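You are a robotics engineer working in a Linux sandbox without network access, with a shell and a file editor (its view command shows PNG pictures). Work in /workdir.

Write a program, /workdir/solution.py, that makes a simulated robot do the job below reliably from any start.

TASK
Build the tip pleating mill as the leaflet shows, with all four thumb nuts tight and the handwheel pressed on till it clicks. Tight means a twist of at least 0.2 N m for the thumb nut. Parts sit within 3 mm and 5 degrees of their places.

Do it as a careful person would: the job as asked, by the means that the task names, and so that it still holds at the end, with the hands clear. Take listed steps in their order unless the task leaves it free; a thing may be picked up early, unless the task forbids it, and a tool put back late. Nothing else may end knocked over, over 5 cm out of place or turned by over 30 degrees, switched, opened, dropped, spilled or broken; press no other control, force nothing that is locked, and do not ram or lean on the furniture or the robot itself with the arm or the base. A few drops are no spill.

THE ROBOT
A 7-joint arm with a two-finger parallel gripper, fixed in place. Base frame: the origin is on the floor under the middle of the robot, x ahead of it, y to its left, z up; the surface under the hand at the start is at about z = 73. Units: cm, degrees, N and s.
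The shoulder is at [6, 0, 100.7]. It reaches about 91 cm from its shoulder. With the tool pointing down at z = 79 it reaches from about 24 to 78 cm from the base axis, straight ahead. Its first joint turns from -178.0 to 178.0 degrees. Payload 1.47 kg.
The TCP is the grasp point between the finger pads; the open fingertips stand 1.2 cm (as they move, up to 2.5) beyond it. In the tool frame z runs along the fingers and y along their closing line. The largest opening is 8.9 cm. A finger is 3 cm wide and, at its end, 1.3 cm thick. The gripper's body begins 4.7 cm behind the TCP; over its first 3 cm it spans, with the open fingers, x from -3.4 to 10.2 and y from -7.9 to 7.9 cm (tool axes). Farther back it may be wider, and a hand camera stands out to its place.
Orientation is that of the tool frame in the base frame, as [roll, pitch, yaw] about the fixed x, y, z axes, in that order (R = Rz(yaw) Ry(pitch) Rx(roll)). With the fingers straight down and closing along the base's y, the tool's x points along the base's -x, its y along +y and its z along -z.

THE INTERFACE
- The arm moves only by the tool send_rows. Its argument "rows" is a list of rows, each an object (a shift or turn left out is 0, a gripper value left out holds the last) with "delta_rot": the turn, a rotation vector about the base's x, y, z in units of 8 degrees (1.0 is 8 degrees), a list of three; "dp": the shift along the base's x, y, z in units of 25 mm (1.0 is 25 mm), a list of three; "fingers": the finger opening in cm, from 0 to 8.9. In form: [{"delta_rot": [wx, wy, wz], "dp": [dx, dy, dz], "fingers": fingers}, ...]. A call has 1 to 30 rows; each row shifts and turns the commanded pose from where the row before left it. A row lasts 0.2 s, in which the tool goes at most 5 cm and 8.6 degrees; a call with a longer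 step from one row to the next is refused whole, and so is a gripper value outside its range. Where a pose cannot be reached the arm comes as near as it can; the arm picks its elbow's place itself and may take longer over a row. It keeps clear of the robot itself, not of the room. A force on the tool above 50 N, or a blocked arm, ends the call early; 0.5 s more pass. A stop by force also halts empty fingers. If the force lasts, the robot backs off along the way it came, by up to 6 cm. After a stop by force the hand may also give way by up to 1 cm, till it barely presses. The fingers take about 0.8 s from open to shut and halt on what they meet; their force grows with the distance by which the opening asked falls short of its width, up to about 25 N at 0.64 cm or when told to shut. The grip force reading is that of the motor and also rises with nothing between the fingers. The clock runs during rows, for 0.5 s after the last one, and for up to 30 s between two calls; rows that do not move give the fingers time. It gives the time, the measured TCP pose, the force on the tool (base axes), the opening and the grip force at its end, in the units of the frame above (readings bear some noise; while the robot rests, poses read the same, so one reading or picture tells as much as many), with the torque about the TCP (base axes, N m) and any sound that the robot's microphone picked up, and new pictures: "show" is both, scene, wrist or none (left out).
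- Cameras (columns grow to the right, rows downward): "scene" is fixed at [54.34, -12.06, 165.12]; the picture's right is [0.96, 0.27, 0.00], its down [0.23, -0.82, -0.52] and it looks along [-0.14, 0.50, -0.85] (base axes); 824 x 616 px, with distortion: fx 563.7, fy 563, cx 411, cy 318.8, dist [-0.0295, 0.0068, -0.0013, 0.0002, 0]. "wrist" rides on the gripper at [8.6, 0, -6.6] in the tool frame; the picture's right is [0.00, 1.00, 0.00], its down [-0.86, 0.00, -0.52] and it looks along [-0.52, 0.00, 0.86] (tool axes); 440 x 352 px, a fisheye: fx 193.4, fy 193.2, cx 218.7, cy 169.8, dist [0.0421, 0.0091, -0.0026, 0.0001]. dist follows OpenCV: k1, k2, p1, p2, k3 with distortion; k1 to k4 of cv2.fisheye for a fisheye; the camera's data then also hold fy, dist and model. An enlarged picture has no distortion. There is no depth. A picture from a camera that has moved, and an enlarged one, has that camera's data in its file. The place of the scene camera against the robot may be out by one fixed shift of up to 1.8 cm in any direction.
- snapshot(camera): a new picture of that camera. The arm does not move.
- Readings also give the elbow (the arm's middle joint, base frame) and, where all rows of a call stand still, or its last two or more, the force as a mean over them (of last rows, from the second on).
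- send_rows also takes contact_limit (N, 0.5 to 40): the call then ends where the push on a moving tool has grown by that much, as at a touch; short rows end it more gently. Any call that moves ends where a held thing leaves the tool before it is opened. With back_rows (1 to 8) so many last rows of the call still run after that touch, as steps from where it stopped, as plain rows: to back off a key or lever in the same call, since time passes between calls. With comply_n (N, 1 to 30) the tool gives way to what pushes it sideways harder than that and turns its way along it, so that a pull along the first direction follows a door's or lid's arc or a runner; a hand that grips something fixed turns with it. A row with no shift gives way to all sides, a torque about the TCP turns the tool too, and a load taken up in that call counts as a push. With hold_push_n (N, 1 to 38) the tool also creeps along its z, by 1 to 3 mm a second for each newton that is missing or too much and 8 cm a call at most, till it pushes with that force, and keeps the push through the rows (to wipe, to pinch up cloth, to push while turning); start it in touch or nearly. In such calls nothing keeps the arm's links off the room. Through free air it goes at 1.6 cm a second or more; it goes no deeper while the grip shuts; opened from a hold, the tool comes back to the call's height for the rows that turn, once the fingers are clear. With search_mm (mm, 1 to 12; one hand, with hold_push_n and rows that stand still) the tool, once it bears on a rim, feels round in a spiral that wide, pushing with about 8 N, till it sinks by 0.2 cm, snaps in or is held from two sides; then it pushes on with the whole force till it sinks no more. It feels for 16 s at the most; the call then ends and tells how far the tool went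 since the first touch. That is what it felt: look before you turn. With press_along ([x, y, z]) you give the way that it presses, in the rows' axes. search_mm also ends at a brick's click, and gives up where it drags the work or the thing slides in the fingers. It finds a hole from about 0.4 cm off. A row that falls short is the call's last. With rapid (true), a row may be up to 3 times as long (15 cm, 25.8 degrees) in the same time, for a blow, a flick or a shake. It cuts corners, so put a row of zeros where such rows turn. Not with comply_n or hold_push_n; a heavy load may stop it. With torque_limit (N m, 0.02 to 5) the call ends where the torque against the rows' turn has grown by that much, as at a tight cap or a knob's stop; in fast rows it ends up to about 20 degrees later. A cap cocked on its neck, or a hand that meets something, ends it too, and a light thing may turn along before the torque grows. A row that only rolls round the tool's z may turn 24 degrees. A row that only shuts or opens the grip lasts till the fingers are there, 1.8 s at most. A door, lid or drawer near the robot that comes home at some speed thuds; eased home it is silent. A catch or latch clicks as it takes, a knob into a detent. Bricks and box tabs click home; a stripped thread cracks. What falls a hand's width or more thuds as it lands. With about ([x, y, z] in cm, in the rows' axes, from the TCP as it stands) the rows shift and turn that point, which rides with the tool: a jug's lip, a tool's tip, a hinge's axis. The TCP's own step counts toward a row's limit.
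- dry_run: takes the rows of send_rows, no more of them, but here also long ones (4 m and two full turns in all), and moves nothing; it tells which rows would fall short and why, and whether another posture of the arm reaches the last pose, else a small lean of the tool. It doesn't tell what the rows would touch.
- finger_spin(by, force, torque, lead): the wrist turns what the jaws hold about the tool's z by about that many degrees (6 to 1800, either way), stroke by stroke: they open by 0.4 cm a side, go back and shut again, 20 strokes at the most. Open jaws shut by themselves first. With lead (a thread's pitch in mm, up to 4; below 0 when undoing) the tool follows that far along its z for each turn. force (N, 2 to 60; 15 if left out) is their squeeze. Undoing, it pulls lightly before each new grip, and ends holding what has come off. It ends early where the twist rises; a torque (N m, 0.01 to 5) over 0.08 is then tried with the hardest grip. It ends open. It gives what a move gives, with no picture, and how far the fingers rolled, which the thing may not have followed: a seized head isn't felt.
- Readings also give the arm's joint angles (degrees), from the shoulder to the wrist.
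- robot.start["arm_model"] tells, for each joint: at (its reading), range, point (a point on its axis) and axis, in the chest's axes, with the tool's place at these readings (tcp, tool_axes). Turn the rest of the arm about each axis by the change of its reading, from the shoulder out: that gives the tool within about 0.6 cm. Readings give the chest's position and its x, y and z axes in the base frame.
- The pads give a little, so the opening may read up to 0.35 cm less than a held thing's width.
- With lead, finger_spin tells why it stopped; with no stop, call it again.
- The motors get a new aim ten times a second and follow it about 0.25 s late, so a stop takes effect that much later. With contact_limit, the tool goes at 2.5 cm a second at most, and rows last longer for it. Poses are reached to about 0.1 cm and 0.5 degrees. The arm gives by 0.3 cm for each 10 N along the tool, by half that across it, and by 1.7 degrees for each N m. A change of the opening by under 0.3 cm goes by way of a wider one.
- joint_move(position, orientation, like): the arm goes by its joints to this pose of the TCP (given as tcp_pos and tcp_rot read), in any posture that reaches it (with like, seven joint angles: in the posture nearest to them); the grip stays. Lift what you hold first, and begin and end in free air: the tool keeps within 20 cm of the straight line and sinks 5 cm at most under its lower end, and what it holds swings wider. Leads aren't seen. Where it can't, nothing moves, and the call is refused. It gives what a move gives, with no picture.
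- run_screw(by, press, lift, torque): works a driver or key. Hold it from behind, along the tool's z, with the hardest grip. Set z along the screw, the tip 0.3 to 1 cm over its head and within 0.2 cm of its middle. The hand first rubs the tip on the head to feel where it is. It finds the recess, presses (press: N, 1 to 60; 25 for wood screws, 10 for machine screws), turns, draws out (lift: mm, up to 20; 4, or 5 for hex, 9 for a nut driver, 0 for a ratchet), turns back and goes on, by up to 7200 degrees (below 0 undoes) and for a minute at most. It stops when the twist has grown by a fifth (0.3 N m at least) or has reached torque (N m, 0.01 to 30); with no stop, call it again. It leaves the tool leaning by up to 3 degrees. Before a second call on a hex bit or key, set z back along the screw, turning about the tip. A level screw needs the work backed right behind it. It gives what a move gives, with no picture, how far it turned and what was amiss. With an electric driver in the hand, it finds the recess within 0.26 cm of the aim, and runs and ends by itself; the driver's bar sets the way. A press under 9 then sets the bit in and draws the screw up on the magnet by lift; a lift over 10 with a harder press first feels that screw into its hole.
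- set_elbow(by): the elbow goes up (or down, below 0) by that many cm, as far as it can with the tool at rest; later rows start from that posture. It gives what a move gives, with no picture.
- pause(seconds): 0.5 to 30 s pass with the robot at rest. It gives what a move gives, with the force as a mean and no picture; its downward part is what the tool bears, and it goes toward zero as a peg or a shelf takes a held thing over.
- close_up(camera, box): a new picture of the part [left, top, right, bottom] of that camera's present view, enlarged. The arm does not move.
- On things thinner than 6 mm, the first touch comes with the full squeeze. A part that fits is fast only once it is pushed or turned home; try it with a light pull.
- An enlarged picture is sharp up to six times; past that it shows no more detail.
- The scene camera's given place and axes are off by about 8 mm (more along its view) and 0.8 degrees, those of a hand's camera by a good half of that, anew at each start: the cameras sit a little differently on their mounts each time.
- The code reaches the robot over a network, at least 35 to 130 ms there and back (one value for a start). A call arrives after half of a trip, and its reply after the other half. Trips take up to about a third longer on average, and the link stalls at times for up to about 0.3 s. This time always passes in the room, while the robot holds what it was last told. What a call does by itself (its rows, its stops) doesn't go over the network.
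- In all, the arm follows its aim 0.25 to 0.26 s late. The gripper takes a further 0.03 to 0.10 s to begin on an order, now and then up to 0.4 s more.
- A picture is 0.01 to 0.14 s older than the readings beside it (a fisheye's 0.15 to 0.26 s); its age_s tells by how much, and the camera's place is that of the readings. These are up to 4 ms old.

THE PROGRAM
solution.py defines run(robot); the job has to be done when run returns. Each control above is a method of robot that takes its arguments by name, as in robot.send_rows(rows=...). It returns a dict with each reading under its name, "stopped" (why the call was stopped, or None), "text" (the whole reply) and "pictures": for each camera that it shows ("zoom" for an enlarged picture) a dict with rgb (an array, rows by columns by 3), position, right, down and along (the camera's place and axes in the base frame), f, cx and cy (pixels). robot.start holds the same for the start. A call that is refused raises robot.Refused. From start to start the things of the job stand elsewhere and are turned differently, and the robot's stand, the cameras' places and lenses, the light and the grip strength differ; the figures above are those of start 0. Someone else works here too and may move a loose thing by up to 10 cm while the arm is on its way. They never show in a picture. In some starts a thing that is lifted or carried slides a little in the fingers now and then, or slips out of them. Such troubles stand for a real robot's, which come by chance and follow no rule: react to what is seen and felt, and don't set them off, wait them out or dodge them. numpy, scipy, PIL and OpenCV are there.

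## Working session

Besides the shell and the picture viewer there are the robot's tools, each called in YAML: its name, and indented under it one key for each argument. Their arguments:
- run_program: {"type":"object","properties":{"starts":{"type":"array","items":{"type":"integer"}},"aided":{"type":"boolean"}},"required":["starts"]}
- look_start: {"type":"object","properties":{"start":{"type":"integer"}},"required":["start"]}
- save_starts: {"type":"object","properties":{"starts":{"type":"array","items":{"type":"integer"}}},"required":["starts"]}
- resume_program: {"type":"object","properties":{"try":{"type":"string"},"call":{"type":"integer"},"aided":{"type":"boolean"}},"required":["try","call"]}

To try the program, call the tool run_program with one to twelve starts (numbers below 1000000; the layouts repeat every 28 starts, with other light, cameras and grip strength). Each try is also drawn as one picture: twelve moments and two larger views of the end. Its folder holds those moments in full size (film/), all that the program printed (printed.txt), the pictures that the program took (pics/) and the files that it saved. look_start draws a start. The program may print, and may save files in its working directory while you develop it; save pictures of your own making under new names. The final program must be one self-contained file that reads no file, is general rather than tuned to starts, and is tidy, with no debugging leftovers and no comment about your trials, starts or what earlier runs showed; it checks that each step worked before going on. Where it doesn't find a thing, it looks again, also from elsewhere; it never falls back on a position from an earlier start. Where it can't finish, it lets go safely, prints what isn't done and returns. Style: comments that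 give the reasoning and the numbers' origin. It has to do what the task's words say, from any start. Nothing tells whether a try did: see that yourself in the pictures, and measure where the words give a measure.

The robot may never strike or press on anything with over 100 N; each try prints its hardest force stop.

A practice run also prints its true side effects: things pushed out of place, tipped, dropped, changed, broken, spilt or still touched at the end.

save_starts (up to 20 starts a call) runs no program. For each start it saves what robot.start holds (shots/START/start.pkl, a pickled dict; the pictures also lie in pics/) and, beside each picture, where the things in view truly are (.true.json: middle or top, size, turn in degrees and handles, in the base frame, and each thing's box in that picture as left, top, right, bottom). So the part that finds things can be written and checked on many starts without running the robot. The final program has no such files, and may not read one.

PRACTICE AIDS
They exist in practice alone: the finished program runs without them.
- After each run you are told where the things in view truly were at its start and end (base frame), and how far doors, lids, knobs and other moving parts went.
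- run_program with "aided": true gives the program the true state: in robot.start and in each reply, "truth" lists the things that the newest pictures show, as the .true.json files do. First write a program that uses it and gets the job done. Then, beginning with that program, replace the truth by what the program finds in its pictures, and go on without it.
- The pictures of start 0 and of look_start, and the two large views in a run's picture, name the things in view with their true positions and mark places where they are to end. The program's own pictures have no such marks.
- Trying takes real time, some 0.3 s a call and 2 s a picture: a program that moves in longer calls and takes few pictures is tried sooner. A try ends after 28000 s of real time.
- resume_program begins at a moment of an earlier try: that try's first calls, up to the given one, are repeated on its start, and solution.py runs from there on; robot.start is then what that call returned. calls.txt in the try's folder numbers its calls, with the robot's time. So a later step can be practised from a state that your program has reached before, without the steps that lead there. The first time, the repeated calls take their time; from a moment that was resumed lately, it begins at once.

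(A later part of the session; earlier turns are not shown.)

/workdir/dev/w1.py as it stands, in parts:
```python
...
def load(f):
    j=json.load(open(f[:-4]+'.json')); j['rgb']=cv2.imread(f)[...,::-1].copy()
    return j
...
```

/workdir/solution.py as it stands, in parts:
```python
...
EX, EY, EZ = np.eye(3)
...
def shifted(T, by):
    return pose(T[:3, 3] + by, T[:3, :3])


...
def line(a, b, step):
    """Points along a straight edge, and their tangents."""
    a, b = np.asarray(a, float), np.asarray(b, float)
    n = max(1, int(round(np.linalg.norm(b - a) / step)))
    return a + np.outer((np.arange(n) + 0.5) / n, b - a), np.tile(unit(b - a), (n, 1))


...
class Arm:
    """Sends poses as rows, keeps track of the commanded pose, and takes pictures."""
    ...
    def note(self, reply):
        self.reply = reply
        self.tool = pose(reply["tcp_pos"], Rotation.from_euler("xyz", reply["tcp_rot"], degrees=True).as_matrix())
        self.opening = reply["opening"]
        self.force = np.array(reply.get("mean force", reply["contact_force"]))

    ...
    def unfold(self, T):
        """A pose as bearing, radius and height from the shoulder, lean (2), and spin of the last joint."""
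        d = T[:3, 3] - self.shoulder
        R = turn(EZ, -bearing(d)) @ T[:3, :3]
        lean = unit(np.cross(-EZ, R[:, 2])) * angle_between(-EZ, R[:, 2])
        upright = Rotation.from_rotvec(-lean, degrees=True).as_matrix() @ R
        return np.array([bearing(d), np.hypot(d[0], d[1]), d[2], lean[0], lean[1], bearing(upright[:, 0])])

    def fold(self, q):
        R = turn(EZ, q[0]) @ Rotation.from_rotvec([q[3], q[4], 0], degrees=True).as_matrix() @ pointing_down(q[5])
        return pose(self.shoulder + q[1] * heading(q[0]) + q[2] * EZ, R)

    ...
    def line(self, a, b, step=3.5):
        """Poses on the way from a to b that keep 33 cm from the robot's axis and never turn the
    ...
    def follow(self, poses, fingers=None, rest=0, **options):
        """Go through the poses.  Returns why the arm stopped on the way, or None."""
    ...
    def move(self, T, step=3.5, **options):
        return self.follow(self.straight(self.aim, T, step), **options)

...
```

```bash
cd /workdir && cat dev/hooks.py; cat build.sh; cat dev/ed.py
```

```text
# ================= development hooks (not part of the final program) =================
import time as _time, traceback as _tb, pickle as _pk, re as _re
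np.set_printoptions(precision=2, suppress=True, linewidth=200)
_S = dict(n=0, truth=None, job=None, fits=[])
_LOG = open('log.txt', 'w')
def _say(*a):
    j = _S['job']
    print('[%d %.0fs]' % (_S['n'], j.arm.reply['time'] if j else 0), *a, file=_LOG, flush=True)
def _loud(*a):
    _say('!!', *a); _S.setdefault('loud', []).append(' '.join(str(x) for x in ('[%d]' % _S['n'],) + a))
class _Spy:
    def __init__(s, r): s._r, s.start = r, r.start; s.Refused = r.Refused
    def __getattr__(s, k):
        f = getattr(s._r, k)
        def g(**kw):
            _S['n'] += 1
            r = f(**kw)
            if r.get('truth'): _S['truth'] = r['truth']
            t = r.get('text', '')
            odd = [l[:110] for l in t.split('\n') if l and not _re.match('chest|elbow|joint|tcp_|time|contact_f|ft_t|opening|finger_f|mean f', l)]
            if odd and k not in ('snapshot', 'close_up'):
                _say('   ', k, odd, 'F', r.get('contact_force'), 'o', r.get('opening'))
            return r
        return g
def _mill(T):
    j = _S['job']; b = j.lookout.bench
    return apply(inverse(b.base), T[:3, 3]) if b else T[:3, 3]
def _wrap(cls, name, after=None, before=None):
    f = getattr(cls, name) if isinstance(cls, type) else globals()[name]
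    def g(*a, **k):
        pre = before(*a, **k) if before else None
        r = f(*a, **k)
        if after: after(r, pre, *a, **k)
        return r
    if isinstance(cls, type): setattr(cls, name, g)
    else: globals()[name] = g
_NAMES = {'brown bearing block': 'brown block', 'white bearing block': 'white block', 'blue bearing block': 'blue block'}
def _true(kind, T):
    t = _S['truth']
    if not t: return ''
    t = t if isinstance(t, list) else t.get('things', t)
    if isinstance(t, dict): t = [x for v in t.values() for x in (v if isinstance(v, list) else v.get('things', []))]
    c = [x for x in t if _NAMES.get(x['name'], x['name']) == kind.name]
    if not c: return 'true:unseen'
    m = apply(T, kind.shape.mid); x = min(c, key=lambda x: np.linalg.norm(x['centre'] - m))
    return 'true-est %s tilt %s' % (x['centre'] - m, x['tilt'])
_wrap(None, 'fit', lambda r, p, *a, **k: _S['fits'].append(r))
_wrap(None, 'calibrate', lambda r, p, *a: _say('calib base', r[0][:3, 3], '%.2f' % bearing(r[0][:, 0]), 'mount', r[1][:3, 3], turn_vector(r[1][:3, :3]), 'sup %.2f' % r[2]))
def _sv(r, pre, b, view, fixed_camera=False):
    ch = []
    for p, T in zip(b.parts, pre[0]):
        if T is None and p.T is not None: ch.append('+%s%s' % (p.kind.name[:5], _mill(p.T).round(0)[:2]))
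        elif T is not None and p.T is None: ch.append('-%s%s' % (p.kind.name[:5], _mill(T).round(0)[:2]))
        elif T is not None and np.linalg.norm(apply(T, p.shape.mid) - p.middle) > 1.5: ch.append('%s%s>%s' % (p.kind.name[:5], _mill(T).round(0)[:2], _mill(p.T).round(0)[:2]))
    miss = [p.kind.name for p in b.parts if p.T is None]
    if len(ch) > 8: ch = [len(ch)]
    if ch or miss: (_say if len(ch) == 1 and not isinstance(ch[0], str) and not miss else _loud)('survey', 'scene' if fixed_camera else 'wrist', *ch, 'missing', miss if miss else '-', '%.1fs' % (_time.process_time() - pre[1]))
_wrap(Bench, 'survey', _sv, lambda b, *a, **k: ([p.T for p in b.parts], _time.process_time()))
def _dump(what, goal=None, part=None, **more):
    j = _S['job']; b = j.lookout.bench; _S[what] = _S.get(what, 0) + 1
    if what == 'noplan' and _S[what] > 6: return
    d = dict(base=b.base, board=b.board, wood=np.packbits(b.wood), hidden=np.packbits(b.hidden), parts=[(p.T, p.placed, p.fell, p.set_aside, p.held) for p in b.parts], mount=j.arm.mount,
             reply={k: v for k, v in j.arm.reply.items() if k not in ('pictures', 'truth')}, goal=goal, part=b.parts.index(part) if part else None, truth=_S['truth'], **more)
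    _pk.dump(d, open('%s%03d.pkl' % (what, _S['n']), 'wb'))
def _pl(r, t, P, goal):
    if r is None: return _dump('noplan', goal, P.part) or _loud('NO PLAN', P.fine, P.kind.name, _mill(P.part.T), '%.1fs' % (_time.process_time() - t))
    _say('plan', P.kind.name, 'FINE' * P.fine, _mill(P.part.T).round(1), 'direct' if r.final else 'aside%s' % _mill(r.goal).round(0), 'w%.1f lean %.0f spin %.0f slack %.1f cost %.1f (%.1fs)' % (r.width, angle_between(r.pick[:3, 2], -EZ), P.arm.spin(r.pick), P.arm.slack(r.pick), r.cost, _time.process_time() - t))
_wrap(Planner, 'plan', _pl, lambda *a: _time.process_time())
_wrap(Lookout, 'examine', lambda r, T, L, p: (_say if r else _loud)('examine', p.kind.name, r, *(('sup %.2f' % _S['fits'][-1][1] if p.views else 'sup %.2f' % _S['bf'][-1][1], 'rest %d tilt %.0f' % p.kind.nearest_rest(p.T), 'moved', p.middle - apply(T, p.shape.mid), _true(p.kind, p.T)) if r else ())), lambda L, p: p.T)
_wrap(Lookout, 'go', lambda r, _, L, T, **k: r or _loud('GO FAILED', _mill(L.arm.tool), _mill(T), L.arm.reply['joint angles']))
_wrap(Job, 'take', lambda r, _, J, p, pl: (_say if r else _loud)('take', p.kind.name, r, 'o', J.arm.opening, 'J7 %.0f/%.0f' % (J.arm.reply['joint angles'][6], -J.arm.spin(J.arm.tool)), 'off', apply(inverse(J.arm.tool), pl.pick[:3, 3])))
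def _sih(r, pre, J, *a):
    m = J.part.shape.mid; f = _S['fits']; far = max(f[1:], key=lambda f: f[1]); exp = J.in_hand
    T = inverse(r[0].tool) @ r[1]
    _S['sih'] = 'sup %.2f/%.2f' % (f[0][1], far[1]) + ' d %s rot %.1f' % (apply(T, m) - apply(exp, m), turn_vector(T[:3, :3] @ exp[:3, :3].T)[1])
    if r[2] < 0.42: _loud('HOLD UNSEEN', J.part.kind.name, _S['sih'])
_wrap(Job, 'look_in_hand', _sih, lambda *a: _S['fits'].clear())
def _ch(name):
    def f(r, pre, J):
        slid = J.in_hand is not pre
        (_loud if slid or r is False else _say)(name, J.part.kind.name, 'SLID' if slid else 'SWUNG' if r is False else '', _S['sih'], _true(J.part.kind, J.arm.tool @ J.in_hand))
    return f
_wrap(Job, 'check_hold', _ch('hold'), lambda J: J.in_hand)
_wrap(Job, 'note_hold', _ch('grip'), lambda J: J.in_hand)
_wrap(Job, 'push', lambda r, _, J, T: (_say if r else _loud)('push', J.part.kind.name, r, 'short %.2f' % J.short_of(T, -EZ), 'F', J.arm.force))
_wrap(Job, 'press_on', lambda r, _, J, *a: (_say if r else _loud)('press', r, _mill(J.arm.tool @ J.in_hand)))
_wrap(Job, 'tighten', lambda r, _, J, g: r or _loud('NOT TIGHT'))
_wrap(Arm, 'feel_for_hole', lambda r, _, A, *a: _loud('felt', _S['job'].part.kind.name, [l[-22:] for l in A.reply['text'].split('\n') if 'since' in l], (A.reply['stopped'] or '')[:40]))
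_wrap(Job, 'after_slip', None, lambda J: _loud('SLIP', J.part.kind.name, _mill(J.arm.tool), 'o', J.arm.opening))
_S['bf'] = []
_wrap(None, 'best_fit', lambda r, p, *a, **k: _S['bf'].append(r))
_wrap(Lookout, 'confirm', lambda r, _, L, p, g: (_say if r and len(_S['bf']) == 1 else _loud)('confirm', p.kind.name, r, len(_S['bf']), 'sup %.2f' % _S['bf'][-1][1], L.bench.base[:3, :3].T @ (_S['bf'][-1][0][:3, 3] - g[:3, 3]), _true(p.kind, g)), lambda L, p, g: _S['bf'].clear())
_wrap(None, 'free_pose', lambda r, *a: _S.update(fp=r[1]))
_wrap(Lookout, 'make_out', lambda r, _, L, p, c: _loud('make_out', p.kind.name, 'sup %.2f/%.2f' % (_S['bf'][-1][1], _S['fp']), *(('none',) if p.T is None else (len(p.views), _mill(p.T).round(1), 'rest %d tilt %.0f' % p.kind.nearest_rest(p.T), _true(p.kind, p.T)))))
_wrap(None, 'step_out', lambda r, _, *a: r.any() and _loud('STEP OUT', r))
_wrap(Job, 'put_back', None, lambda J: _loud('PUT BACK', J.part.kind.name))
_wrap(Arm, 'raise_elbow', lambda r, pre, A: A.reply is pre or _say('elbow', pre['elbow'], '>', A.reply['elbow'], A.reply['joint angles'], A.reply['time'] - pre['time']), lambda A: A.reply)
_DROP = @DROP@
if _DROP:
    _carry = Job.carry
    def carry(self, T):
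        rng = _S.setdefault('rng', np.random.default_rng(int(abs(self.bench.base[0, 3] * 1e4))))
        arm = self.arm
        if not self.part.fell and rng.random() < _DROP:
            poses = way_over(arm, self.bench, arm.drawn_in(self.tool_for(T), 0.3), apply(self.in_hand, self.part.shape.skin(1.0)))
            n = int(rng.integers(2, len(poses) + 1))
            arm.follow(poses[:n]); arm.grip(min(self.width + 1.0, 8.9)); arm.wait(1.0); arm.grip(0)
            raise Slipped
        return _carry(self, T)
    Job.carry = carry
    Job.tighten = lambda self, goal: True
    _conf = Lookout.confirm
    Lookout.confirm = lambda self, part, goal: part.kind is NUT or _conf(self, part, goal)
    def _as(r, pre, J):
        k, m = pre; t = _S['truth']
        J.robot.snapshot(camera='scene'); t = _S['truth']
        c = [x for x in (t if isinstance(t, list) else [x for v in t.values() for x in v]) if _NAMES.get(x['name'], x['name']) == k.name]
        _say('  TRUE', [(_mill(pose(x['centre'])).round(1).tolist(), x['tilt']) for x in c])
    _wrap(Job, 'after_slip', None, lambda J: _as(None, (J.part.kind, None), J))
_wrap(Job, '__init__', lambda r, _, J, robot: _S.update(job=J))
_run = run
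def run(robot):
    t = _time.time()
    try: _run(_Spy(robot))
    except Exception:
        _loud(_tb.format_exc()[-700:])
    print('\n'.join(l[:120] if 'line' not in l else l for l in _S.get('loud', [])[-8:]))
    print('steps', _S['job'].steps_done, 'calls', _S['n'], 'real %.0f cpu %.0f' % (_time.time() - t, _time.process_time()))
cd /workdir; if [ "$1" = final ]; then cat src/*.py > solution.py; else cat src/*.py dev/hooks.py | sed "s/@DROP@/${1:-0}/" > solution.py; fi; python -m py_compile solution.py
def sub(p,a,b,n=1):
    p='/workdir/src/'+p if not p.startswith('dev') else '/workdir/'+p
    s=open(p).read(); assert s.count(a)>=1,(p,a); open(p,'w').write(s.replace(a,b) if n==0 else s.replace(a,b,n))
def between(p,a,b,new):
    p='/workdir/src/'+p if not p.startswith('dev') else '/workdir/'+p
    s=open(p).read(); i=s.index(a); j=s.index(b,i) if b else len(s); open(p,'w').write(s[:i]+new+s[j:])
G,K,V,A,F,B,P,L,J='10_geometry.py 20_kit.py 30_views.py 40_arm.py 50_finding.py 55_bench.py 60_planning.py 65_looking.py 70_job.py'.split()
H='dev/hooks.py'
```

```bash
cd /workdir && grep -n "elbow\|take\|GO FAILED\|plan" runs/023_start62/log.txt | cut -c1-200 | head -72 | awk 'NR>10'; sed -n 150,162p runs/023_start62/log.txt | cut -c1-250; python3 -c "
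import pickle
s=pickle.load(open('shots/0/start.pkl','rb'))
print(s['arm_model']['range'], s['arm_model']['at'])
import numpy as np
print(np.round(s['arm_model']['point'],2)); print(np.round(s['arm_model']['axis'],3))"; grep -h "elbow \[" runs/02[03]*/log.txt | cut -c1-170 | head -40
```

```text
27:[54 142s] plan brown block  [-26.7  12.9   0. ] direct w1.8 lean 0 spin -100 slack 5.8 cost 3.9 (0.6s)
29:[57 147s] plan brown block  [-26.7  12.9   0. ] direct w1.8 lean 0 spin -100 slack 5.7 cost 3.5 (0.5s)
31:[61 156s] take brown block True o 1.8 J7 79/100 off [ 0.05 -0.03  1.92]
35:[68 172s] plan steel roller  [22.6  6.4  2.2] direct w3.0 lean 0 spin 112 slack 10.6 cost 1.8 (0.5s)
37:[71 178s] plan steel roller  [22.6  6.4  2.3] direct w3.0 lean 0 spin 113 slack 10.6 cost 1.2 (0.3s)
39:[75 188s] take steel roller True o 2.92 J7 -129/-113 off [-0.04 -0.07  2.03]
43:[82 204s] plan white block  [-23.8   6.2   0. ] direct w1.8 lean 0 spin 114 slack 13.0 cost 2.6 (0.9s)
45:[85 210s] plan white block  [-23.8   6.2   0. ] direct w1.8 lean 0 spin 114 slack 13.1 cost 2.4 (0.6s)
47:[89 219s] take white block True o 1.8 J7 -128/-114 off [0.02 0.02 2.08]
51:[96 236s] plan white block  [-35.3  -8.5   0. ] direct w1.8 lean 0 spin -48 slack 20.5 cost 2.0 (0.4s)
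52:[98 240s]     set_elbow ['out of reach, approached as far as the arm can: row 1'] F [0.7, -0.1, -0.3] o 3.09
53:[98 242s] elbow [-4.13, 16.4, 123.58] > [2.71, 15.06, 126.3] [-67.7, -22.3, 148.0, 114.5, 15.7, 47.5, 36.7] 1.299999999999983
56:[100 242s] plan white block  [-35.4  -8.5   0. ] direct w1.8 lean 0 spin -47 slack 20.5 cost 2.0 (0.5s)
58:[104 250s] take white block True o 1.8 J7 33/47 off [-0.07  0.03  1.93]
62:[111 266s] plan brass roller  [22.8 12.4  2.2] direct w3.0 lean 0 spin 111 slack 5.0 cost 1.8 (0.6s)
64:[114 271s] plan brass roller  [22.8 12.4  2.3] direct w3.0 lean 0 spin 111 slack 5.0 cost 1.2 (0.3s)
66:[118 281s] take brass roller True o 2.92 J7 -125/-111 off [ 0.04 -0.07  1.96]
70:[125 295s] plan blue block  [-12.8  -0.5   0. ] direct w7.6 lean 0 spin 115 slack 22.4 cost 3.7 (0.7s)
73:[128 299s] plan blue block  [-12.8  -0.4   0. ] direct w7.6 lean 0 spin 115 slack 22.3 cost 3.5 (0.5s)
75:[132 309s] take blue block True o 7.58 J7 -130/-115 off [0.01 0.   1.96]
80:[139 322s] plan blue block  [-34.   12.4   0. ] direct w7.6 lean 0 spin 56 slack 3.4 cost 3.0 (0.3s)
82:[142 326s] plan blue block  [-34.   12.4   0. ] direct w7.6 lean 0 spin 56 slack 3.3 cost 3.0 (0.4s)
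84:[146 335s] take blue block True o 7.59 J7 -68/-56 off [ 0.03 -0.02  1.88]
88:[159 357s]     set_elbow ['out of reach, approached as far as the arm can: row 1'] F [0.1, 0.1, 1.1] o 8.89
89:[159 359s] elbow [3.66, 22.08, 120.94] > [11.18, 15.73, 125.45] [-100.7, -24.4, 153.6, 96.4, 12.1, 62.1, 104.4] 1.5
91:[161 359s] plan blue block  [-25.6   9.7   0. ] direct w1.8 lean 0 spin -54 slack 9.1 cost 3.8 (0.7s)
94:[164 386s] plan blue block  [-25.6   9.7   0. ] direct w1.8 lean 0 spin -53 slack 9.2 cost 3.5 (0.6s)
96:[168 395s] take blue block True o 1.8 J7 39/54 off [0.09 0.04 2.02]
102:[175 408s] plan thumb nut FINE [ -5.6 -12.3   0. ] aside[-16.   8.   0.] w2.6 lean 37 spin 1 slack 46.9 cost 10.9 (4.6s)
103:[177 418s]     set_elbow ['out of reach, approached as far as the arm can: row 1'] F [-0.5, 0.2, 0.3] o 3.28
104:[177 419s] elbow [10.22, -10.83, 127.95] > [8.05, -5.79, 129.73] [-103.9, 18.5, 139.6, 163.3, -157.5, 6.4, 140.9] 1.2000000000000455
106:[187 436s]     set_elbow ['out of reach, approached as far as the arm can: row 1'] F [-0.5, 0.2, -0.4] o 8.83
107:[187 437s] elbow [2.92, 22.3, 119.76] > [2.92, 22.3, 119.76] [-68.8, -50.1, 81.9, 112.5, -129.8, -81.6, 175.7] 0.8999999999999773
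109:[191 439s]     set_elbow ['out of reach, approached as far as the arm can: row 1'] F [-0.5, 0.1, -0.1] o 8.83
110:[191 440s] elbow [2.98, 26.81, 113.51] > [2.98, 26.81, 113.51] [-72.6, -67.1, 72.8, 115.1, -117.6, -94.5, 175.4] 0.8000000000000114
111:[191 440s] !! GO FAILED [ -6.4  -12.94  22.24] [ -6.45 -11.47  22.33] [-72.6, -67.1, 72.8, 115.1, -117.6, -94.5, 175.4]
114:[193 440s] plan thumb nut  [ -4.6 -14.1   0. ] direct w2.6 lean 0 spin -16 slack 37.3 cost 1.4 (1.0s)
115:[195 468s]     set_elbow ['out of reach, approached as far as the arm can: row 1'] F [0.6, -0.3, 0.0] o 3.83
116:[195 470s] elbow [2.92, 26.49, 113.87] > [10.87, 14.45, 126.16] [-93.0, -24.0, 129.6, 120.9, -154.6, -46.6, 169.9] 1.6000000000000227
118:[197 470s] plan thumb nut  [ -4.6 -14.1   0. ] direct w2.6 lean 0 spin -16 slack 37.3 cost 1.2 (0.6s)
120:[201 480s] take thumb nut True o 2.54 J7 153/16 off [-0.06 -0.    2.02]
128:[216 663s] plan thumb nut  [10.5  4.5  0. ] direct w2.6 lean 0 spin 110 slack 16.5 cost 2.8 (0.7s)
130:[219 669s] plan thumb nut  [10.6  4.5  0. ] direct w2.6 lean 0 spin 96 slack 16.4 cost 2.3 (0.6s)
132:[223 678s] take thumb nut True o 2.54 J7 55/-96 off [ 0.06 -0.01  2.01]
141:[238 855s] plan thumb nut  [12.8 -4.8  0. ] direct w2.6 lean 0 spin 29 slack 24.7 cost 1.4 (1.2s)
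142:[240 859s]     set_elbow ['out of reach, approached as far as the arm can: row 1'] F [-0.2, 0.2, -0.2] o 3.86
143:[240 860s] elbow [21.9, 22.29, 111.72] > [24.9, 13.32, 119.52] [-138.1, -42.0, 151.7, 85.0, -158.2, -58.3, 134.9] 1.5
145:[242 860s] plan thumb nut  [12.9 -4.8  0. ] direct w2.6 lean 0 spin 30 slack 24.7 cost 1.3 (1.2s)
147:[246 870s] take thumb nut True o 2.56 J7 122/-30 off [0.02 0.01 2.02]
156:[261 1066s] plan thumb nut  [11.5 19.   0. ] direct w2.6 lean 0 spin -137 slack 2.8 cost 6.4 (0.5s)
159:[263 1072s] !! GO FAILED [ 2.08  6.16 16.11] [11.95 18.25  9.85] [-131.3, -73.8, 110.5, 26.5, -115.1, -95.7, 143.1]
160:[263 1072s] plan thumb nut  [11.5 19.   0. ] direct w2.6 lean 0 spin -137 slack 2.8 cost 7.0 (0.5s)
162:[264 1074s] !! GO FAILED [ 2.34  6.29 16.36] [11.95 18.25  9.85] [-134.4, -74.0, 115.9, 20.9, -119.3, -95.7, 149.7]
163:[264 1074s] plan thumb nut  [11.5 19.   0. ] direct w2.6 lean 0 spin -137 slack 2.8 cost 6.9 (0.5s)
165:[265 1075s] !! GO FAILED [ 2.5   6.36 16.34] [11.95 18.25  9.85] [-133.0, -73.3, 114.7, 24.0, -118.8, -95.0, 151.5]
166:[265 1075s] plan thumb nut  [11.5 19.   0. ] direct w2.6 lean 0 spin -137 slack 2.8 cost 6.9 (0.6s)
168:[266 1077s] !! GO FAILED [ 2.68  6.44 16.46] [11.95 18.25  9.85] [-133.5, -73.2, 115.1, 23.6, -118.8, -94.9, 152.8]
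169:[266 1077s] plan thumb nut  [11.5 19.   0. ] direct w2.6 lean 0 spin -137 slack 2.8 cost 6.9 (0.6s)
171:[267 1079s] !! GO FAILED [ 2.73  6.46 16.43] [11.95 18.25  9.85] [-133.0, -73.1, 114.5, 24.8, -118.4, -94.6, 153.5]
172:[267 1079s] plan thumb nut  [11.5 19.   0. ] direct w2.6 lean 0 spin -137 slack 2.8 cost 6.9 (0.5s)
174:[268 1081s] !! GO FAILED [ 2.8   6.57 16.55] [11.95 18.25  9.85] [-132.6, -72.9, 114.0, 25.2, -118.4, -94.3, 154.7]
175:[268 1081s] plan thumb nut  [11.5 19.   0. ] direct w2.6 lean 0 spin -137 slack 2.8 cost 6.9 (0.5s)
[250 878s] push thumb nut True short 0.04 F [ 0.   1.2 -1.1]
[253 880s]     finger_spin ['fingers rolled: 720.0', 'strokes: 5'] F [0.4, -0.3, 0.9] o 3.81
[255 930s]     finger_spin ['fingers rolled: 720.0', 'strokes: 5'] F [0.7, 0.3, 0.1] o 3.81
[257 980s]     finger_spin ['fingers rolled: 720.0', 'strokes: 5'] F [-0.1, 0.7, 0.5] o 3.81
[259 1030s]     finger_spin ['fingers rolled: 204.0', 'strokes: 4', 'stopped: the twist at the wrist rose to the torque asked for'] F [0.7, -0.2, 0.7] o 3.82
[261 1066s] confirm thumb nut True 1 sup 0.58 [ 0.04  0.07 -0.09] true-est [ 0.05  0.04 -0.05] tilt 0
[261 1066s] plan thumb nut  [11.5 19.   0. ] direct w2.6 lean 0 spin -137 slack 2.8 cost 6.4 (0.5s)
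[262 1066s]     send_rows ['out of reach, approached as far as the arm can: row 21 (row 21: joint 6 at its end (1 is at the shoulder); sho'] F [0.0, -0.3, 0.1] o 3.82
[263 1071s]     send_rows ['out of reach, approached as far as the arm can: row 1 (row 1: joint 6 at its end (1 is at the shoulder); short'] F [0.0, -0.1, 0.2] o 3.82
[263 1072s] !! GO FAILED [ 2.08  6.16 16.11] [11.95 18.25  9.85] [-131.3, -73.8, 110.5, 26.5, -115.1, -95.7, 143.1]
[263 1072s] plan thumb nut  [11.5 19.   0. ] direct w2.6 lean 0 spin -137 slack 2.8 cost 7.0 (0.5s)
[264 1072s]     send_rows ['out of reach, approached as far as the arm can: row 3 (row 3: joint 6 at its end (1 is at the shoulder); short'] F [0.7, 0.6, 0.0] o 3.82
[264 1074s] !! GO FAILED [ 2.34  6.29 16.36] [11.95 18.25  9.85] [-134.4, -74.0, 115.9, 20.9, -119.3, -95.7, 149.7]
[[-175.0, 175.0], [-116.0, 118.0], [-175.0, 175.0], [-3.0, 181.0], [-175.0, 175.0], [-95.0, 178.0], [-175.0, 175.0]] [91.66, 8.3, 1.98, 82.48, -0.24, 89.21, -86.37]
[[ 6.    0.    0.  ]
 [ 6.    0.    0.  ]
 [ 5.88  4.23 28.99]
 [ 5.55  9.41 28.24]
 [ 3.42 43.7  35.52]
 [ 3.42 43.7  35.52]
 [ 2.93 51.29 25.82]]
[[ 0.     0.     1.   ]
 [-1.    -0.029  0.   ]
 [-0.004  0.144  0.99 ]
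 [-0.998 -0.063  0.005]
 [-0.063  0.998 -0.014]
 [-0.998 -0.063  0.001]
 [-0.001  0.    -1.   ]]
[8 16s]     set_elbow ['out of reach, approached as far as the arm can: row 1'] F [0.2, -0.4, 0.2] o 8.86
[8 17s] elbow [-2.81, 18.31, 122.48] > [4.62, 13.94, 127.11] [-66.8, -20.4, 127.2, 96.7, -8.3, 77.4, 127.1] 1.299999999999999
[58 116s]     set_elbow ['out of reach, approached as far as the arm can: row 1'] F [0.3, -1.4, -0.4] o 3.09
[58 117s] elbow [-4.75, 19.74, 120.13] > [1.33, 19.38, 122.67] [-70.4, -33.2, 154.6, 97.8, 17.3, 53.0, 47.4] 1.2000000000000028
[73 145s]     set_elbow ['out of reach, approached as far as the arm can: row 1'] F [-1.3, -0.9, 0.2] o 4.25
[73 146s] elbow [16.21, 17.77, 122.01] > [19.15, 11.41, 124.8] [-131.1, -26.5, 153.9, 107.0, 14.4, 49.7, 52.6] 1.200000000000017
[129 247s]     set_elbow ['out of reach, approached as far as the arm can: row 1'] F [0.3, 0.6, -0.5] o 4.3
[129 248s] elbow [18.66, 20.18, 118.16] > [22.1, 13.76, 121.82] [-133.4, -36.1, 156.8, 91.4, 16.5, 55.8, 54.5] 1.200000000000017
[173 329s]     set_elbow ['out of reach, approached as far as the arm can: row 1'] F [0.6, 0.2, 0.4] o 3.93
[173 330s] elbow [23.14, 22.98, 109.32] > [25.75, 17.28, 114.08] [-134.1, -53.1, 157.1, 63.9, 19.7, 66.6, 117.2] 1.3999999999999773
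[224 736s]     set_elbow ['out of reach, approached as far as the arm can: row 1'] F [-1.2, 0.2, -0.3] o 3.84
[224 738s] elbow [14.02, 18.04, 122.75] > [16.04, 10.72, 126.46] [-119.2, -21.7, 135.3, 121.1, 21.3, 45.3, -16.1] 1.2999999999999545
[258 1002s]     set_elbow ['out of reach, approached as far as the arm can: row 1'] F [-0.5, -1.1, -0.6] o 3.83
[258 1004s] elbow [17.37, 12.3, 125.45] > [18.61, 7.28, 126.65] [-136.9, -19.9, 145.9, 120.1, 15.9, 44.4, -97.2] 1.2000000000000455
[145 291s]     set_elbow ['out of reach, approached as far as the arm can: row 1'] F [0.4, 0.0, -0.5] o 3.82
[145 293s] elbow [27.51, 10.1, 118.67] > [18.4, 15.14, 123.05] [47.2, 30.9, 13.9, 99.1, -8.9, 50.9, -75.1] 1.5
[46 101s]     set_elbow ['out of reach, approached as far as the arm can: row 1'] F [-0.1, 0.1, 1.0] o 4.28
[46 103s] elbow [28.26, -6.67, 119.29] > [26.7, -1.64, 121.93] [-10.5, 35.4, 26.3, 93.7, -18.1, 55.1, -106.9] 1.2999999999999972
[14 40s]     set_elbow ['out of reach, approached as far as the arm can: row 1'] F [-0.4, 0.1, 0.1] o 3.1
[14 41s] elbow [25.35, 2.04, 123.1] > [14.52, 5.9, 128.67] [7.2, 13.6, 62.0, 133.5, -18.2, 41.7, -36.3] 1.2999999999999972
[14 38s]     set_elbow ['out of reach, approached as far as the arm can: row 1'] F [-0.7, 0.1, 0.2] o 8.87
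[14 40s] elbow [31.39, 7.43, 115.13] > [25.56, 14.01, 118.37] [31.9, 43.9, 13.7, 92.6, -2.6, 15.6, -15.3] 1.7000000000000028
[37 84s]     set_elbow ['out of reach, approached as far as the arm can: row 1'] F [0.5, -0.6, 0.1] o 3.03
[37 86s] elbow [25.67, 21.0, 108.7] > [16.68, 23.97, 115.08] [63.5, 51.8, 11.1, 67.2, 2.7, 51.0, -47.2] 1.7999999999999972
[8 16s]     set_elbow ['out of reach, approached as far as the arm can: row 1'] F [0.2, -0.4, -1.1] o 8.87
[8 18s] elbow [1.07, 16.29, 124.82] > [6.58, 12.33, 127.56] [-73.6, -17.0, 131.1, 98.7, -11.5, 77.4, 129.6] 1.3000000000000007
[75 160s]     set_elbow ['out of reach, approached as far as the arm can: row 1'] F [0.4, -0.1, -0.7] o 3.11
[75 161s] elbow [10.6, 25.41, 115.68] > [17.72, 19.91, 119.42] [-118.9, -40.7, 172.8, 80.6, 5.4, 59.0, 86.7] 1.5
[168 469s]     set_elbow ['out of reach, approached as far as the arm can: row 1'] F [0.0, -0.3, 0.5] o 3.94
[168 470s] elbow [5.02, 20.99, 121.9] > [11.22, 6.32, 129.34] [-92.9, -8.5, 117.6, 137.5, 11.7, 39.1, 76.7] 1.5
[195 855s]     set_elbow ['out of reach, approached as far as the arm can: row 1'] F [0.1, 0.5, 0.2] o 3.9
[195 856s] elbow [17.42, 14.92, 123.61] > [19.08, 7.76, 126.41] [-140.3, -21.2, 152.4, 116.9, 13.7, 45.1, -94.5] 1.2999999999999545
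[231 1096s]     set_elbow ['out of reach, approached as far as the arm can: row 1'] F [-0.4, -0.3, 1.4] o 3.88
[231 1097s] elbow [16.4, 12.64, 125.55] > [17.43, 7.25, 127.21] [-135.3, -17.9, 146.7, 122.3, 14.0, 43.3, -57.4] 1.2000000000000455
[258 1448s]     set_elbow ['out of reach, approached as far as the arm can: row 1'] F [-0.2, 0.0, -0.2] o 6.23
[258 1450s] elbow [27.66, 16.55, 112.0] > [29.27, 7.59, 117.39] [-160.1, -45.8, 170.4, 70.6, 7.7, 64.3, 67.3] 1.7000000000000455
[56 126s]     set_elbow ['out of reach, approached as far as the arm can: row 1'] F [0.4, 0.2, -0.5] o 3.03
[56 128s] elbow [24.71, 13.15, 119.68] > [16.72, 16.98, 122.79] [54.6, 32.2, 12.1, 95.2, -8.0, 53.4, -109.4] 1.5999999999999943
[28 67s]     set_elbow ['out of reach, approached as far as the arm can: row 1'] F [0.0, 0.6, -0.2] o 3.08
[28 69s] elbow [12.12, -17.75, 123.83] > [5.84, -7.91, 129.31] [-115.3, 22.4, 142.2, 159.6, -21.1, 40.3, -85.2] 1.2999999999999972
```

```bash
cd /workdir && sed -n '258,266p' runs/023_start62/calls.txt; sed -n '158,166p;190,197p' runs/023_start62/calls.txt; cat src/10*.py src/20*.py src/30*.py src/40*.py > solution.py; cat >> solution.py <<'E'

def run(robot):
    import pickle
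    print(list(robot.start.keys()))
    if 'arm_model' not in robot.start: robot.start['arm_model'] = {'point': [[6,0,0],[6,0,0],[5.88,4.23,28.99],[5.55,9.41,28.24],[3.42,43.7,35.52],[3.42,43.7,35.52],[2.93,51.29,25.82]], 'axis':[[0,0,1]]*6+[[0,0,-1]], 'tcp':[2.93,51.3,10.87]}
    arm = Arm(robot)
    print(arm.reply['joint angles'], arm.tool[:3,3])
    arm.move(shifted(arm.aim, (103 - arm.aim[2, 3]) * EZ))
    print(arm.reply['joint angles'], arm.tool[:3,3], arm.reply['stopped'])
    q = arm.unfold(arm.aim)
    for r, h in ((51, 11), (45, 8), (36, 8), (36, 0)):
        T = arm.fold([q[0], r, h, 0, 0, 0])
        try:
            t = arm.reply['time']
            rep = robot.joint_move(position=T[:3, 3].tolist(), orientation=Rotation.from_matrix(T[:3, :3]).as_euler('xyz', degrees=True).tolist(), like=[q[0], 5, 0, 90, 0, 85, 0])
            arm.note(rep); arm.aim = arm.tool.copy()
            print(r, h, rep['joint angles'], rep['time'] - t, arm.tool[:3, 3] - T[:3, 3], rep['text'][:300])
        except robot.Refused as e:
            print('refused', r, h, e)
E
```

```text
258 1029.9 s send_rows
259 1063.5 s finger_spin
260 1065.5 s send_rows
261 1065.5 s close_up
262 1071.1 s send_rows
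263 1071.8 s send_rows
264 1073.6 s send_rows
265 1075.3 s send_rows
266 1077.1 s send_rows
158 357.1 s send_rows
159 358.6 s set_elbow
160 358.6 s snapshot
161 358.7 s close_up
162 386.2 s send_rows
163 386.3 s snapshot
164 387.0 s close_up
165 391.5 s send_rows
166 392.5 s send_rows
190 439.2 s send_rows
191 440.0 s set_elbow
192 440.1 s snapshot
193 440.2 s close_up
194 468.5 s send_rows
195 470.1 s set_elbow
196 470.2 s snapshot
197 470.9 s close_up
```

resume_program:
  try: "023_start62"
  call: 195

```text
start 62: the program ran to its end; ended at 481 s after 5 calls; force stops 0; side effects: none; picture: runs/024_start62/film.png
truly, at the start (base frame, cm): brown bearing block middle [24.4, 33.3, 73.7], turned -5.0 degrees; brown bearing block middle [34.1, 60.6, 73.7], turned -125.0 degrees; white bearing block middle [31.4, 53.8, 74.5], turned -92.0 degrees; white bearing block middle [12.9, 51.6, 74.5], turned -55.0 degrees; blue bearing block middle [28.6, 65.4, 74.0], turned 127.0 degrees; blue bearing block middle [34.5, 41.3, 74.0], turned -10.0 degrees; steel roller middle [65.4, 19.9, 75.3], turned 43.0 degrees; brass roller middle [68.7, 25.1, 75.3], turned 43.0 degrees; feed guide middle [45.6, 13.9, 74.0], turned -129.0 degrees; catch tray middle [26.9, 44.3, 74.5], turned 38.0 degrees; handwheel middle [76.5, 15.5, 76.3], turned -137.0 degrees; thumb nut middle [65.5, 37.8, 73.7], turned -175.0 degrees; thumb nut middle [49.5, 20.0, 73.7], turned 164.0 degrees; thumb nut middle [30.6, 25.8, 73.7], turned 24.0 degrees; thumb nut middle [54.4, 28.2, 73.7], turned -70.0 degrees; roller board middle [69.0, 20.6, 73.6], turned -47.0 degrees
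truly, at the end (base frame, cm): brown bearing block middle [39.9, 36.5, 77.3], turned -45.0 degrees; brown bearing block middle [47.8, 28.5, 77.3], turned -45.0 degrees; white bearing block middle [39.9, 36.6, 79.6], turned 135.0 degrees; white bearing block middle [47.8, 28.6, 79.6], turned -45.0 degrees; blue bearing block middle [30.9, 60.2, 74.0], turned 134.0 degrees; blue bearing block middle [39.8, 36.5, 82.1], turned -45.0 degrees; steel roller middle [44.9, 31.4, 78.1], turned 45.0 degrees; brass roller middle [43.9, 32.5, 81.1], turned 45.0 degrees; feed guide middle [45.6, 13.9, 74.0], turned -129.0 degrees; catch tray middle [26.9, 44.3, 74.5], turned 38.0 degrees; handwheel middle [76.5, 15.5, 76.3], turned -137.0 degrees; thumb nut middle [65.5, 37.8, 73.7], turned -175.0 degrees; thumb nut middle [49.5, 20.0, 73.7], turned 164.0 degrees; thumb nut middle [30.6, 25.8, 73.7], turned 24.0 degrees; thumb nut middle [54.4, 28.2, 73.7], turned -70.0 degrees
['stopped', 'text', 'time', 'tcp_pos', 'tcp_rot', 'contact_force', 'ft_torque', 'opening', 'finger_force', 'joint angles', 'elbow', 'out of reach, approached as far as the arm can', 'chest position', 'chest axes', 'pictures', 'arm_model']
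[-92.3, 7.1, 140.8, 147.2, -7.7, 38.9, 103.7] [30.44 27.93 83.54]
[-96.7, 23.9, 151.3, 126.8, -11.9, 75.0, 108.9] [ 30.4   28.   102.93] None
51 11 [46.1, 7.6, 3.0, 83.1, -0.3, 89.2, 0.3] 3.7000000000000455 [0.0317094 0.0063396 0.04     ] time: 477.1
tcp_pos: [39.6, 38.4, 111.74]
tcp_rot: [-179.9, -0.1, 48.7]
contact_force: [0.7, 0.0, 0.5]
ft_torque: [0.01, 0.01, 0.03]
opening: 3.88
finger_force: 0.1
joint angles: [46.1, 7.6, 3.0, 83.1, -0.3, 89.2, 0.3]
elbow: [12.04, 6.66, 129.13]
chest position: [0.01, -0.01, 100.7]
chest axes: [[1
45 8 [45.4, -5.7, 3.2, 103.6, 0.4, 82.0, -0.2] 1.099999999999966 [-0.04025641 -0.0655827  -0.02      ] time: 478.2
tcp_pos: [35.58, 33.81, 108.68]
tcp_rot: [-179.9, -0.1, 48.7]
contact_force: [-0.6, -0.9, -0.2]
ft_torque: [0.04, 0.01, 0.01]
opening: 3.88
finger_force: 0.0
joint angles: [45.4, -5.7, 3.2, 103.6, 0.4, 82.0, -0.2]
elbow: [7.35, 1.72, 130.29]
chest position: [0.01, -0.01, 100.7]
chest axe
36 8 [47.5, -23.0, 1.1, 119.9, 0.5, 83.1, -0.3] 1.3000000000000114 [-0.04820513 -0.04846616 -0.03      ] time: 479.5
tcp_pos: [29.65, 27.05, 108.67]
tcp_rot: [-179.9, -0.1, 48.7]
contact_force: [0.9, -0.4, 0.4]
ft_torque: [-0.02, -0.03, 0.01]
opening: 3.88
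finger_force: 0.1
joint angles: [47.5, -23.0, 1.1, 119.9, 0.5, 83.1, -0.3]
elbow: [1.79, -5.06, 129.75]
chest position: [0.01, -0.01, 100.7]
chest a
36 0 [46.9, -22.7, 1.6, 132.6, 0.7, 70.1, -0.6] 1.0 [-0.00820513 -0.03846616  0.01      ] time: 480.5
tcp_pos: [29.69, 27.06, 100.71]
tcp_rot: [-179.9, 0.0, 48.7]
contact_force: [0.1, 0.0, -0.1]
ft_torque: [-0.05, -0.02, -0.04]
opening: 3.88
finger_force: 0.0
joint angles: [46.9, -22.7, 1.6, 132.6, 0.7, 70.1, -0.6]
elbow: [1.37, -4.46, 129.98]
chest position: [0.01, -0.01, 100.7]
chest a
```

```bash
cd /workdir && sed -n '78,93p' runs/023_start62/log.txt | cut -c1-230; cat src/10*.py src/20*.py src/30*.py src/40*.py > solution.py; cat >> solution.py <<'E'

def run(robot):
    arm = Arm(robot)
    def jm(r, h, like, lean=0, b=45):
        T = arm.fold([b, r, h, 0, -lean, 0])
        try:
            t = arm.reply['time']
            rep = robot.joint_move(position=T[:3, 3].tolist(), orientation=Rotation.from_matrix(T[:3, :3]).as_euler('xyz', degrees=True).tolist(), like=like)
            arm.note(rep); arm.aim = arm.tool.copy()
            print(r, h, lean, like, '->', rep['joint angles'], '%.1fs' % (rep['time'] - t), rep['stopped'])
        except robot.Refused as e:
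            print('refused', r, h, lean, like, e)
    N = [45, 0, 0, 100, 0, 80, 0]; FL = [45, 0, 0, 100, -170, -80, 170]; FL2 = [-135, -20, 150, 100, -158, -58, 135]
    jm(45, 8, N); jm(45, 8, FL); jm(45, 8, N); jm(45, 8, FL2); jm(45, 8, N)
    jm(55, 10, N, 45); jm(55, 10, FL, 45); jm(45, 8, N); jm(55, 10, FL2, 45); jm(45, 8, N)
    jm(55, 10, FL2, 45); arm.follow(arm.line(arm.aim, arm.fold([45, 45, 8, 0, 0, 0]))); print(arm.reply['joint angles'], arm.reply['stopped']); jm(45, 8, N); jm(55, 10, N, 45)
E
```

```text
[136 319s] push blue block True short 0.03 F [-0.5  0.9  0.4]
[139 322s] confirm blue block True 1 sup 0.74 [ 0.05 -0.06 -0.05] true-est [-0.03  0.06  0.  ] tilt 0
[139 322s] plan blue block  [-34.   12.4   0. ] direct w7.6 lean 0 spin 56 slack 3.4 cost 3.0 (0.3s)
[142 326s] examine blue block True sup 0.72 rest 0 tilt 0 moved [0.   0.07 0.  ] true-est [0.   0.03 0.  ] tilt 0
[142 326s] plan blue block  [-34.   12.4   0. ] direct w7.6 lean 0 spin 56 slack 3.3 cost 3.0 (0.4s)
[145 332s] grip blue block  sup 0.65/0.65 d [-0.04 -0.03  0.04] rot 0.0 true-est [-0.02  0.02 -0.  ] tilt 0
[146 335s] take blue block True o 7.59 J7 -68/-56 off [ 0.03 -0.02  1.88]
[147 335s]     send_rows ['stopped in row 11: the held thing left the tool; the commanded pose is now the measured one'] F [1.8, -1.0, 1.4] o 0.0
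[147 337s] !! SLIP blue block [-12.85   6.    12.85] o 0.0
[151 342s] !! survey wrist +blue [-26.  10.] missing - 1.8s
[159 357s]     set_elbow ['out of reach, approached as far as the arm can: row 1'] F [0.1, 0.1, 1.1] o 8.89
[159 359s] elbow [3.66, 22.08, 120.94] > [11.18, 15.73, 125.45] [-100.7, -24.4, 153.6, 96.4, 12.1, 62.1, 104.4] 1.5
[161 359s] !! make_out blue block sup 0.71/0.71 4 [-25.6   9.7   0. ] rest 0 tilt 0 true-est [-0.03  0.04  0.  ] tilt 0
[161 359s] plan blue block  [-25.6   9.7   0. ] direct w1.8 lean 0 spin -54 slack 9.1 cost 3.8 (0.7s)
[163 386s] !! survey wrist thumb[ -5. -14.]>[ -6. -12.] missing - 0.6s
[164 386s] examine blue block True sup 0.68 rest 0 tilt 0 moved [-0.04 -0.    0.  ] true-est [ 0.01  0.04 -0.  ] tilt 0
```

run_program:
  starts: [6]
  aided: true

```text
start 6: the program ran to its end; ended at 62 s after 14 calls; force stops 0; side effects: none; picture: runs/025_start6/film.png
truly, at the start (base frame, cm): brown bearing block middle [24.4, 33.3, 73.7], turned -5.0 degrees; brown bearing block middle [34.1, 60.6, 73.7], turned -125.0 degrees; white bearing block middle [31.4, 53.8, 74.5], turned -92.0 degrees; white bearing block middle [12.9, 51.6, 74.5], turned -55.0 degrees; blue bearing block middle [28.6, 65.4, 74.0], turned 127.0 degrees; blue bearing block middle [34.5, 41.3, 74.0], turned -10.0 degrees; steel roller middle [65.4, 19.9, 75.3], turned 43.0 degrees; brass roller middle [68.7, 25.1, 75.3], turned 43.0 degrees; feed guide middle [45.6, 13.9, 74.0], turned -129.0 degrees; catch tray middle [26.9, 44.3, 74.5], turned 38.0 degrees; handwheel middle [76.5, 15.5, 76.3], turned -137.0 degrees; thumb nut middle [65.5, 37.8, 73.7], turned -175.0 degrees; thumb nut middle [49.5, 20.0, 73.7], turned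 164.0 degrees; thumb nut middle [30.6, 25.8, 73.7], turned 24.0 degrees; thumb nut middle [54.4, 28.2, 73.7], turned -70.0 degrees
truly, at the end (base frame, cm): brown bearing block middle [24.4, 33.3, 73.7], turned -5.0 degrees; brown bearing block middle [34.1, 60.6, 73.7], turned -125.0 degrees; white bearing block middle [31.4, 53.8, 74.5], turned -92.0 degrees; white bearing block middle [12.9, 51.6, 74.5], turned -55.0 degrees; blue bearing block middle [28.6, 65.4, 74.0], turned 127.0 degrees; blue bearing block middle [34.5, 41.3, 74.0], turned -10.0 degrees; steel roller middle [65.4, 19.9, 75.3], turned 43.0 degrees; brass roller middle [68.7, 25.1, 75.3], turned 43.0 degrees; feed guide middle [45.6, 13.9, 74.0], turned -129.0 degrees; catch tray middle [26.9, 44.3, 74.5], turned 38.0 degrees; handwheel middle [76.5, 15.5, 76.3], turned -137.0 degrees; thumb nut middle [65.5, 37.8, 73.7], turned -175.0 degrees; thumb nut middle [49.5, 20.0, 73.7], turned 164.0 degrees; thumb nut middle [30.6, 25.8, 73.7], turned 24.0 degrees; thumb nut middle [54.4, 28.2, 73.7], turned -70.0 degrees; leaflet middle [67.8, 55.3, 86.3], turned -46.0 degrees
45 8 0 [45, 0, 0, 100, 0, 80, 0] -> [47.2, -5.6, -2.0, 103.6, -0.2, 81.9, 0.5] 2.5s None
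45 8 0 [45, 0, 0, 100, -170, -80, 170] -> [65.6, 32.8, -41.3, 58.9, -158.9, -94.8, 165.9] 7.2s None
45 8 0 [45, 0, 0, 100, 0, 80, 0] -> [48.7, -5.4, -3.5, 103.2, -0.4, 82.3, 0.3] 5.6s None
45 8 0 [-135, -20, 150, 100, -158, -58, 135] -> [-115.2, -32.5, 140.3, 58.8, -159.6, -94.7, 166.3] 5.1s None
45 8 0 [45, 0, 0, 100, 0, 80, 0] -> [36.1, -5.5, 8.3, 103.3, 0.8, 82.2, -0.5] 7.8s None
55 10 45 [45, 0, 0, 100, 0, 80, 0] -> [-7.5, -21.5, 49.2, 127.2, 37.2, 25.2, -26.7] 1.9s None
55 10 45 [45, 0, 0, 100, -170, -80, 170] -> [84.5, 7.6, -45.7, 90.5, -167.4, -39.8, 169.9] 4.9s None
45 8 0 [45, 0, 0, 100, 0, 80, 0] -> [42.9, -5.6, 2.2, 103.5, -0.1, 82.0, 0.0] 4.6s None
55 10 45 [-135, -20, 150, 100, -158, -58, 135] -> [-69.1, -27.7, 84.6, 96.0, -123.6, -50.5, 137.3] 4.5s None
45 8 0 [45, 0, 0, 100, 0, 80, 0] -> [36.9, -5.4, 7.6, 103.1, 0.7, 82.4, -0.5] 3.9s None
55 10 45 [-135, -20, 150, 100, -158, -58, 135] -> [-68.6, -27.7, 84.1, 96.4, -123.3, -50.2, 137.1] 4.1s None
[-118.9, -31.7, 147.7, 57.8, -163.6, -94.8, 169.1] None
45 8 0 [45, 0, 0, 100, 0, 80, 0] -> [40.1, -5.4, 4.6, 103.2, 0.6, 82.3, -0.5] 5.7s None
55 10 45 [45, 0, 0, 100, 0, 80, 0] -> [-5.9, -21.0, 47.6, 127.3, 36.8, 25.1, -26.9] 2.0s None
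```

save_starts:
  starts: [84,85,86,87,88,89,90,91,92,93,94,95,96,97,98,99,100,101,102,103]

```text
shots/84: start.pkl, pics/000_scene.true.json, pics/000_wrist.true.json
shots/85: start.pkl, pics/000_scene.true.json, pics/000_wrist.true.json
shots/86: start.pkl, pics/000_scene.true.json, pics/000_wrist.true.json
shots/87: start.pkl, pics/000_scene.true.json, pics/000_wrist.true.json
shots/88: start.pkl, pics/000_scene.true.json, pics/000_wrist.true.json
shots/89: start.pkl, pics/000_scene.true.json, pics/000_wrist.true.json
shots/90: start.pkl, pics/000_scene.true.json, pics/000_wrist.true.json
shots/91: start.pkl, pics/000_scene.true.json, pics/000_wrist.true.json
shots/92: start.pkl, pics/000_scene.true.json, pics/000_wrist.true.json
shots/93: start.pkl, pics/000_scene.true.json, pics/000_wrist.true.json
shots/94: start.pkl, pics/000_scene.true.json, pics/000_wrist.true.json
shots/95: start.pkl, pics/000_scene.true.json, pics/000_wrist.true.json
shots/96: start.pkl, pics/000_scene.true.json, pics/000_wrist.true.json
shots/97: start.pkl, pics/000_scene.true.json, pics/000_wrist.true.json
shots/98: start.pkl, pics/000_scene.true.json, pics/000_wrist.true.json
shots/99: start.pkl, pics/000_scene.true.json, pics/000_wrist.true.json
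shots/100: start.pkl, pics/000_scene.true.json, pics/000_wrist.true.json
shots/101: start.pkl, pics/000_scene.true.json, pics/000_wrist.true.json
shots/102: start.pkl, pics/000_scene.true.json, pics/000_wrist.true.json
shots/103: start.pkl, pics/000_scene.true.json, pics/000_wrist.true.json
```

save_starts:
  starts: [112,113,114,115,116,117,118,119,120,121,122,123,124,125,126,127,128,129,130,131]

```text
shots/112: start.pkl, pics/000_scene.true.json, pics/000_wrist.true.json
shots/113: start.pkl, pics/000_scene.true.json, pics/000_wrist.true.json
shots/114: start.pkl, pics/000_scene.true.json, pics/000_wrist.true.json
shots/115: start.pkl, pics/000_scene.true.json, pics/000_wrist.true.json
shots/116: start.pkl, pics/000_scene.true.json, pics/000_wrist.true.json
shots/117: start.pkl, pics/000_scene.true.json, pics/000_wrist.true.json
shots/118: start.pkl, pics/000_scene.true.json, pics/000_wrist.true.json
shots/119: start.pkl, pics/000_scene.true.json, pics/000_wrist.true.json
shots/120: start.pkl, pics/000_scene.true.json, pics/000_wrist.true.json
shots/121: start.pkl, pics/000_scene.true.json, pics/000_wrist.true.json
shots/122: start.pkl, pics/000_scene.true.json, pics/000_wrist.true.json
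shots/123: start.pkl, pics/000_scene.true.json, pics/000_wrist.true.json
shots/124: start.pkl, pics/000_scene.true.json, pics/000_wrist.true.json
shots/125: start.pkl, pics/000_scene.true.json, pics/000_wrist.true.json
shots/126: start.pkl, pics/000_scene.true.json, pics/000_wrist.true.json
shots/127: start.pkl, pics/000_scene.true.json, pics/000_wrist.true.json
shots/128: start.pkl, pics/000_scene.true.json, pics/000_wrist.true.json
shots/129: start.pkl, pics/000_scene.true.json, pics/000_wrist.true.json
shots/130: start.pkl, pics/000_scene.true.json, pics/000_wrist.true.json
shots/131: start.pkl, pics/000_scene.true.json, pics/000_wrist.true.json
```

save_starts:
  starts: [140,141,142,143,144,145,146,147,148,149,150,151,152,153,154,155,156,157,158,159]

```text
shots/140: start.pkl, pics/000_scene.true.json, pics/000_wrist.true.json
shots/141: start.pkl, pics/000_scene.true.json, pics/000_wrist.true.json
shots/142: start.pkl, pics/000_scene.true.json, pics/000_wrist.true.json
shots/143: start.pkl, pics/000_scene.true.json, pics/000_wrist.true.json
shots/144: start.pkl, pics/000_scene.true.json, pics/000_wrist.true.json
shots/145: start.pkl, pics/000_scene.true.json, pics/000_wrist.true.json
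shots/146: start.pkl, pics/000_scene.true.json, pics/000_wrist.true.json
shots/147: start.pkl, pics/000_scene.true.json, pics/000_wrist.true.json
shots/148: start.pkl, pics/000_scene.true.json, pics/000_wrist.true.json
shots/149: start.pkl, pics/000_scene.true.json, pics/000_wrist.true.json
shots/150: start.pkl, pics/000_scene.true.json, pics/000_wrist.true.json
shots/151: start.pkl, pics/000_scene.true.json, pics/000_wrist.true.json
shots/152: start.pkl, pics/000_scene.true.json, pics/000_wrist.true.json
shots/153: start.pkl, pics/000_scene.true.json, pics/000_wrist.true.json
shots/154: start.pkl, pics/000_scene.true.json, pics/000_wrist.true.json
shots/155: start.pkl, pics/000_scene.true.json, pics/000_wrist.true.json
shots/156: start.pkl, pics/000_scene.true.json, pics/000_wrist.true.json
shots/157: start.pkl, pics/000_scene.true.json, pics/000_wrist.true.json
shots/158: start.pkl, pics/000_scene.true.json, pics/000_wrist.true.json
shots/159: start.pkl, pics/000_scene.true.json, pics/000_wrist.true.json
```

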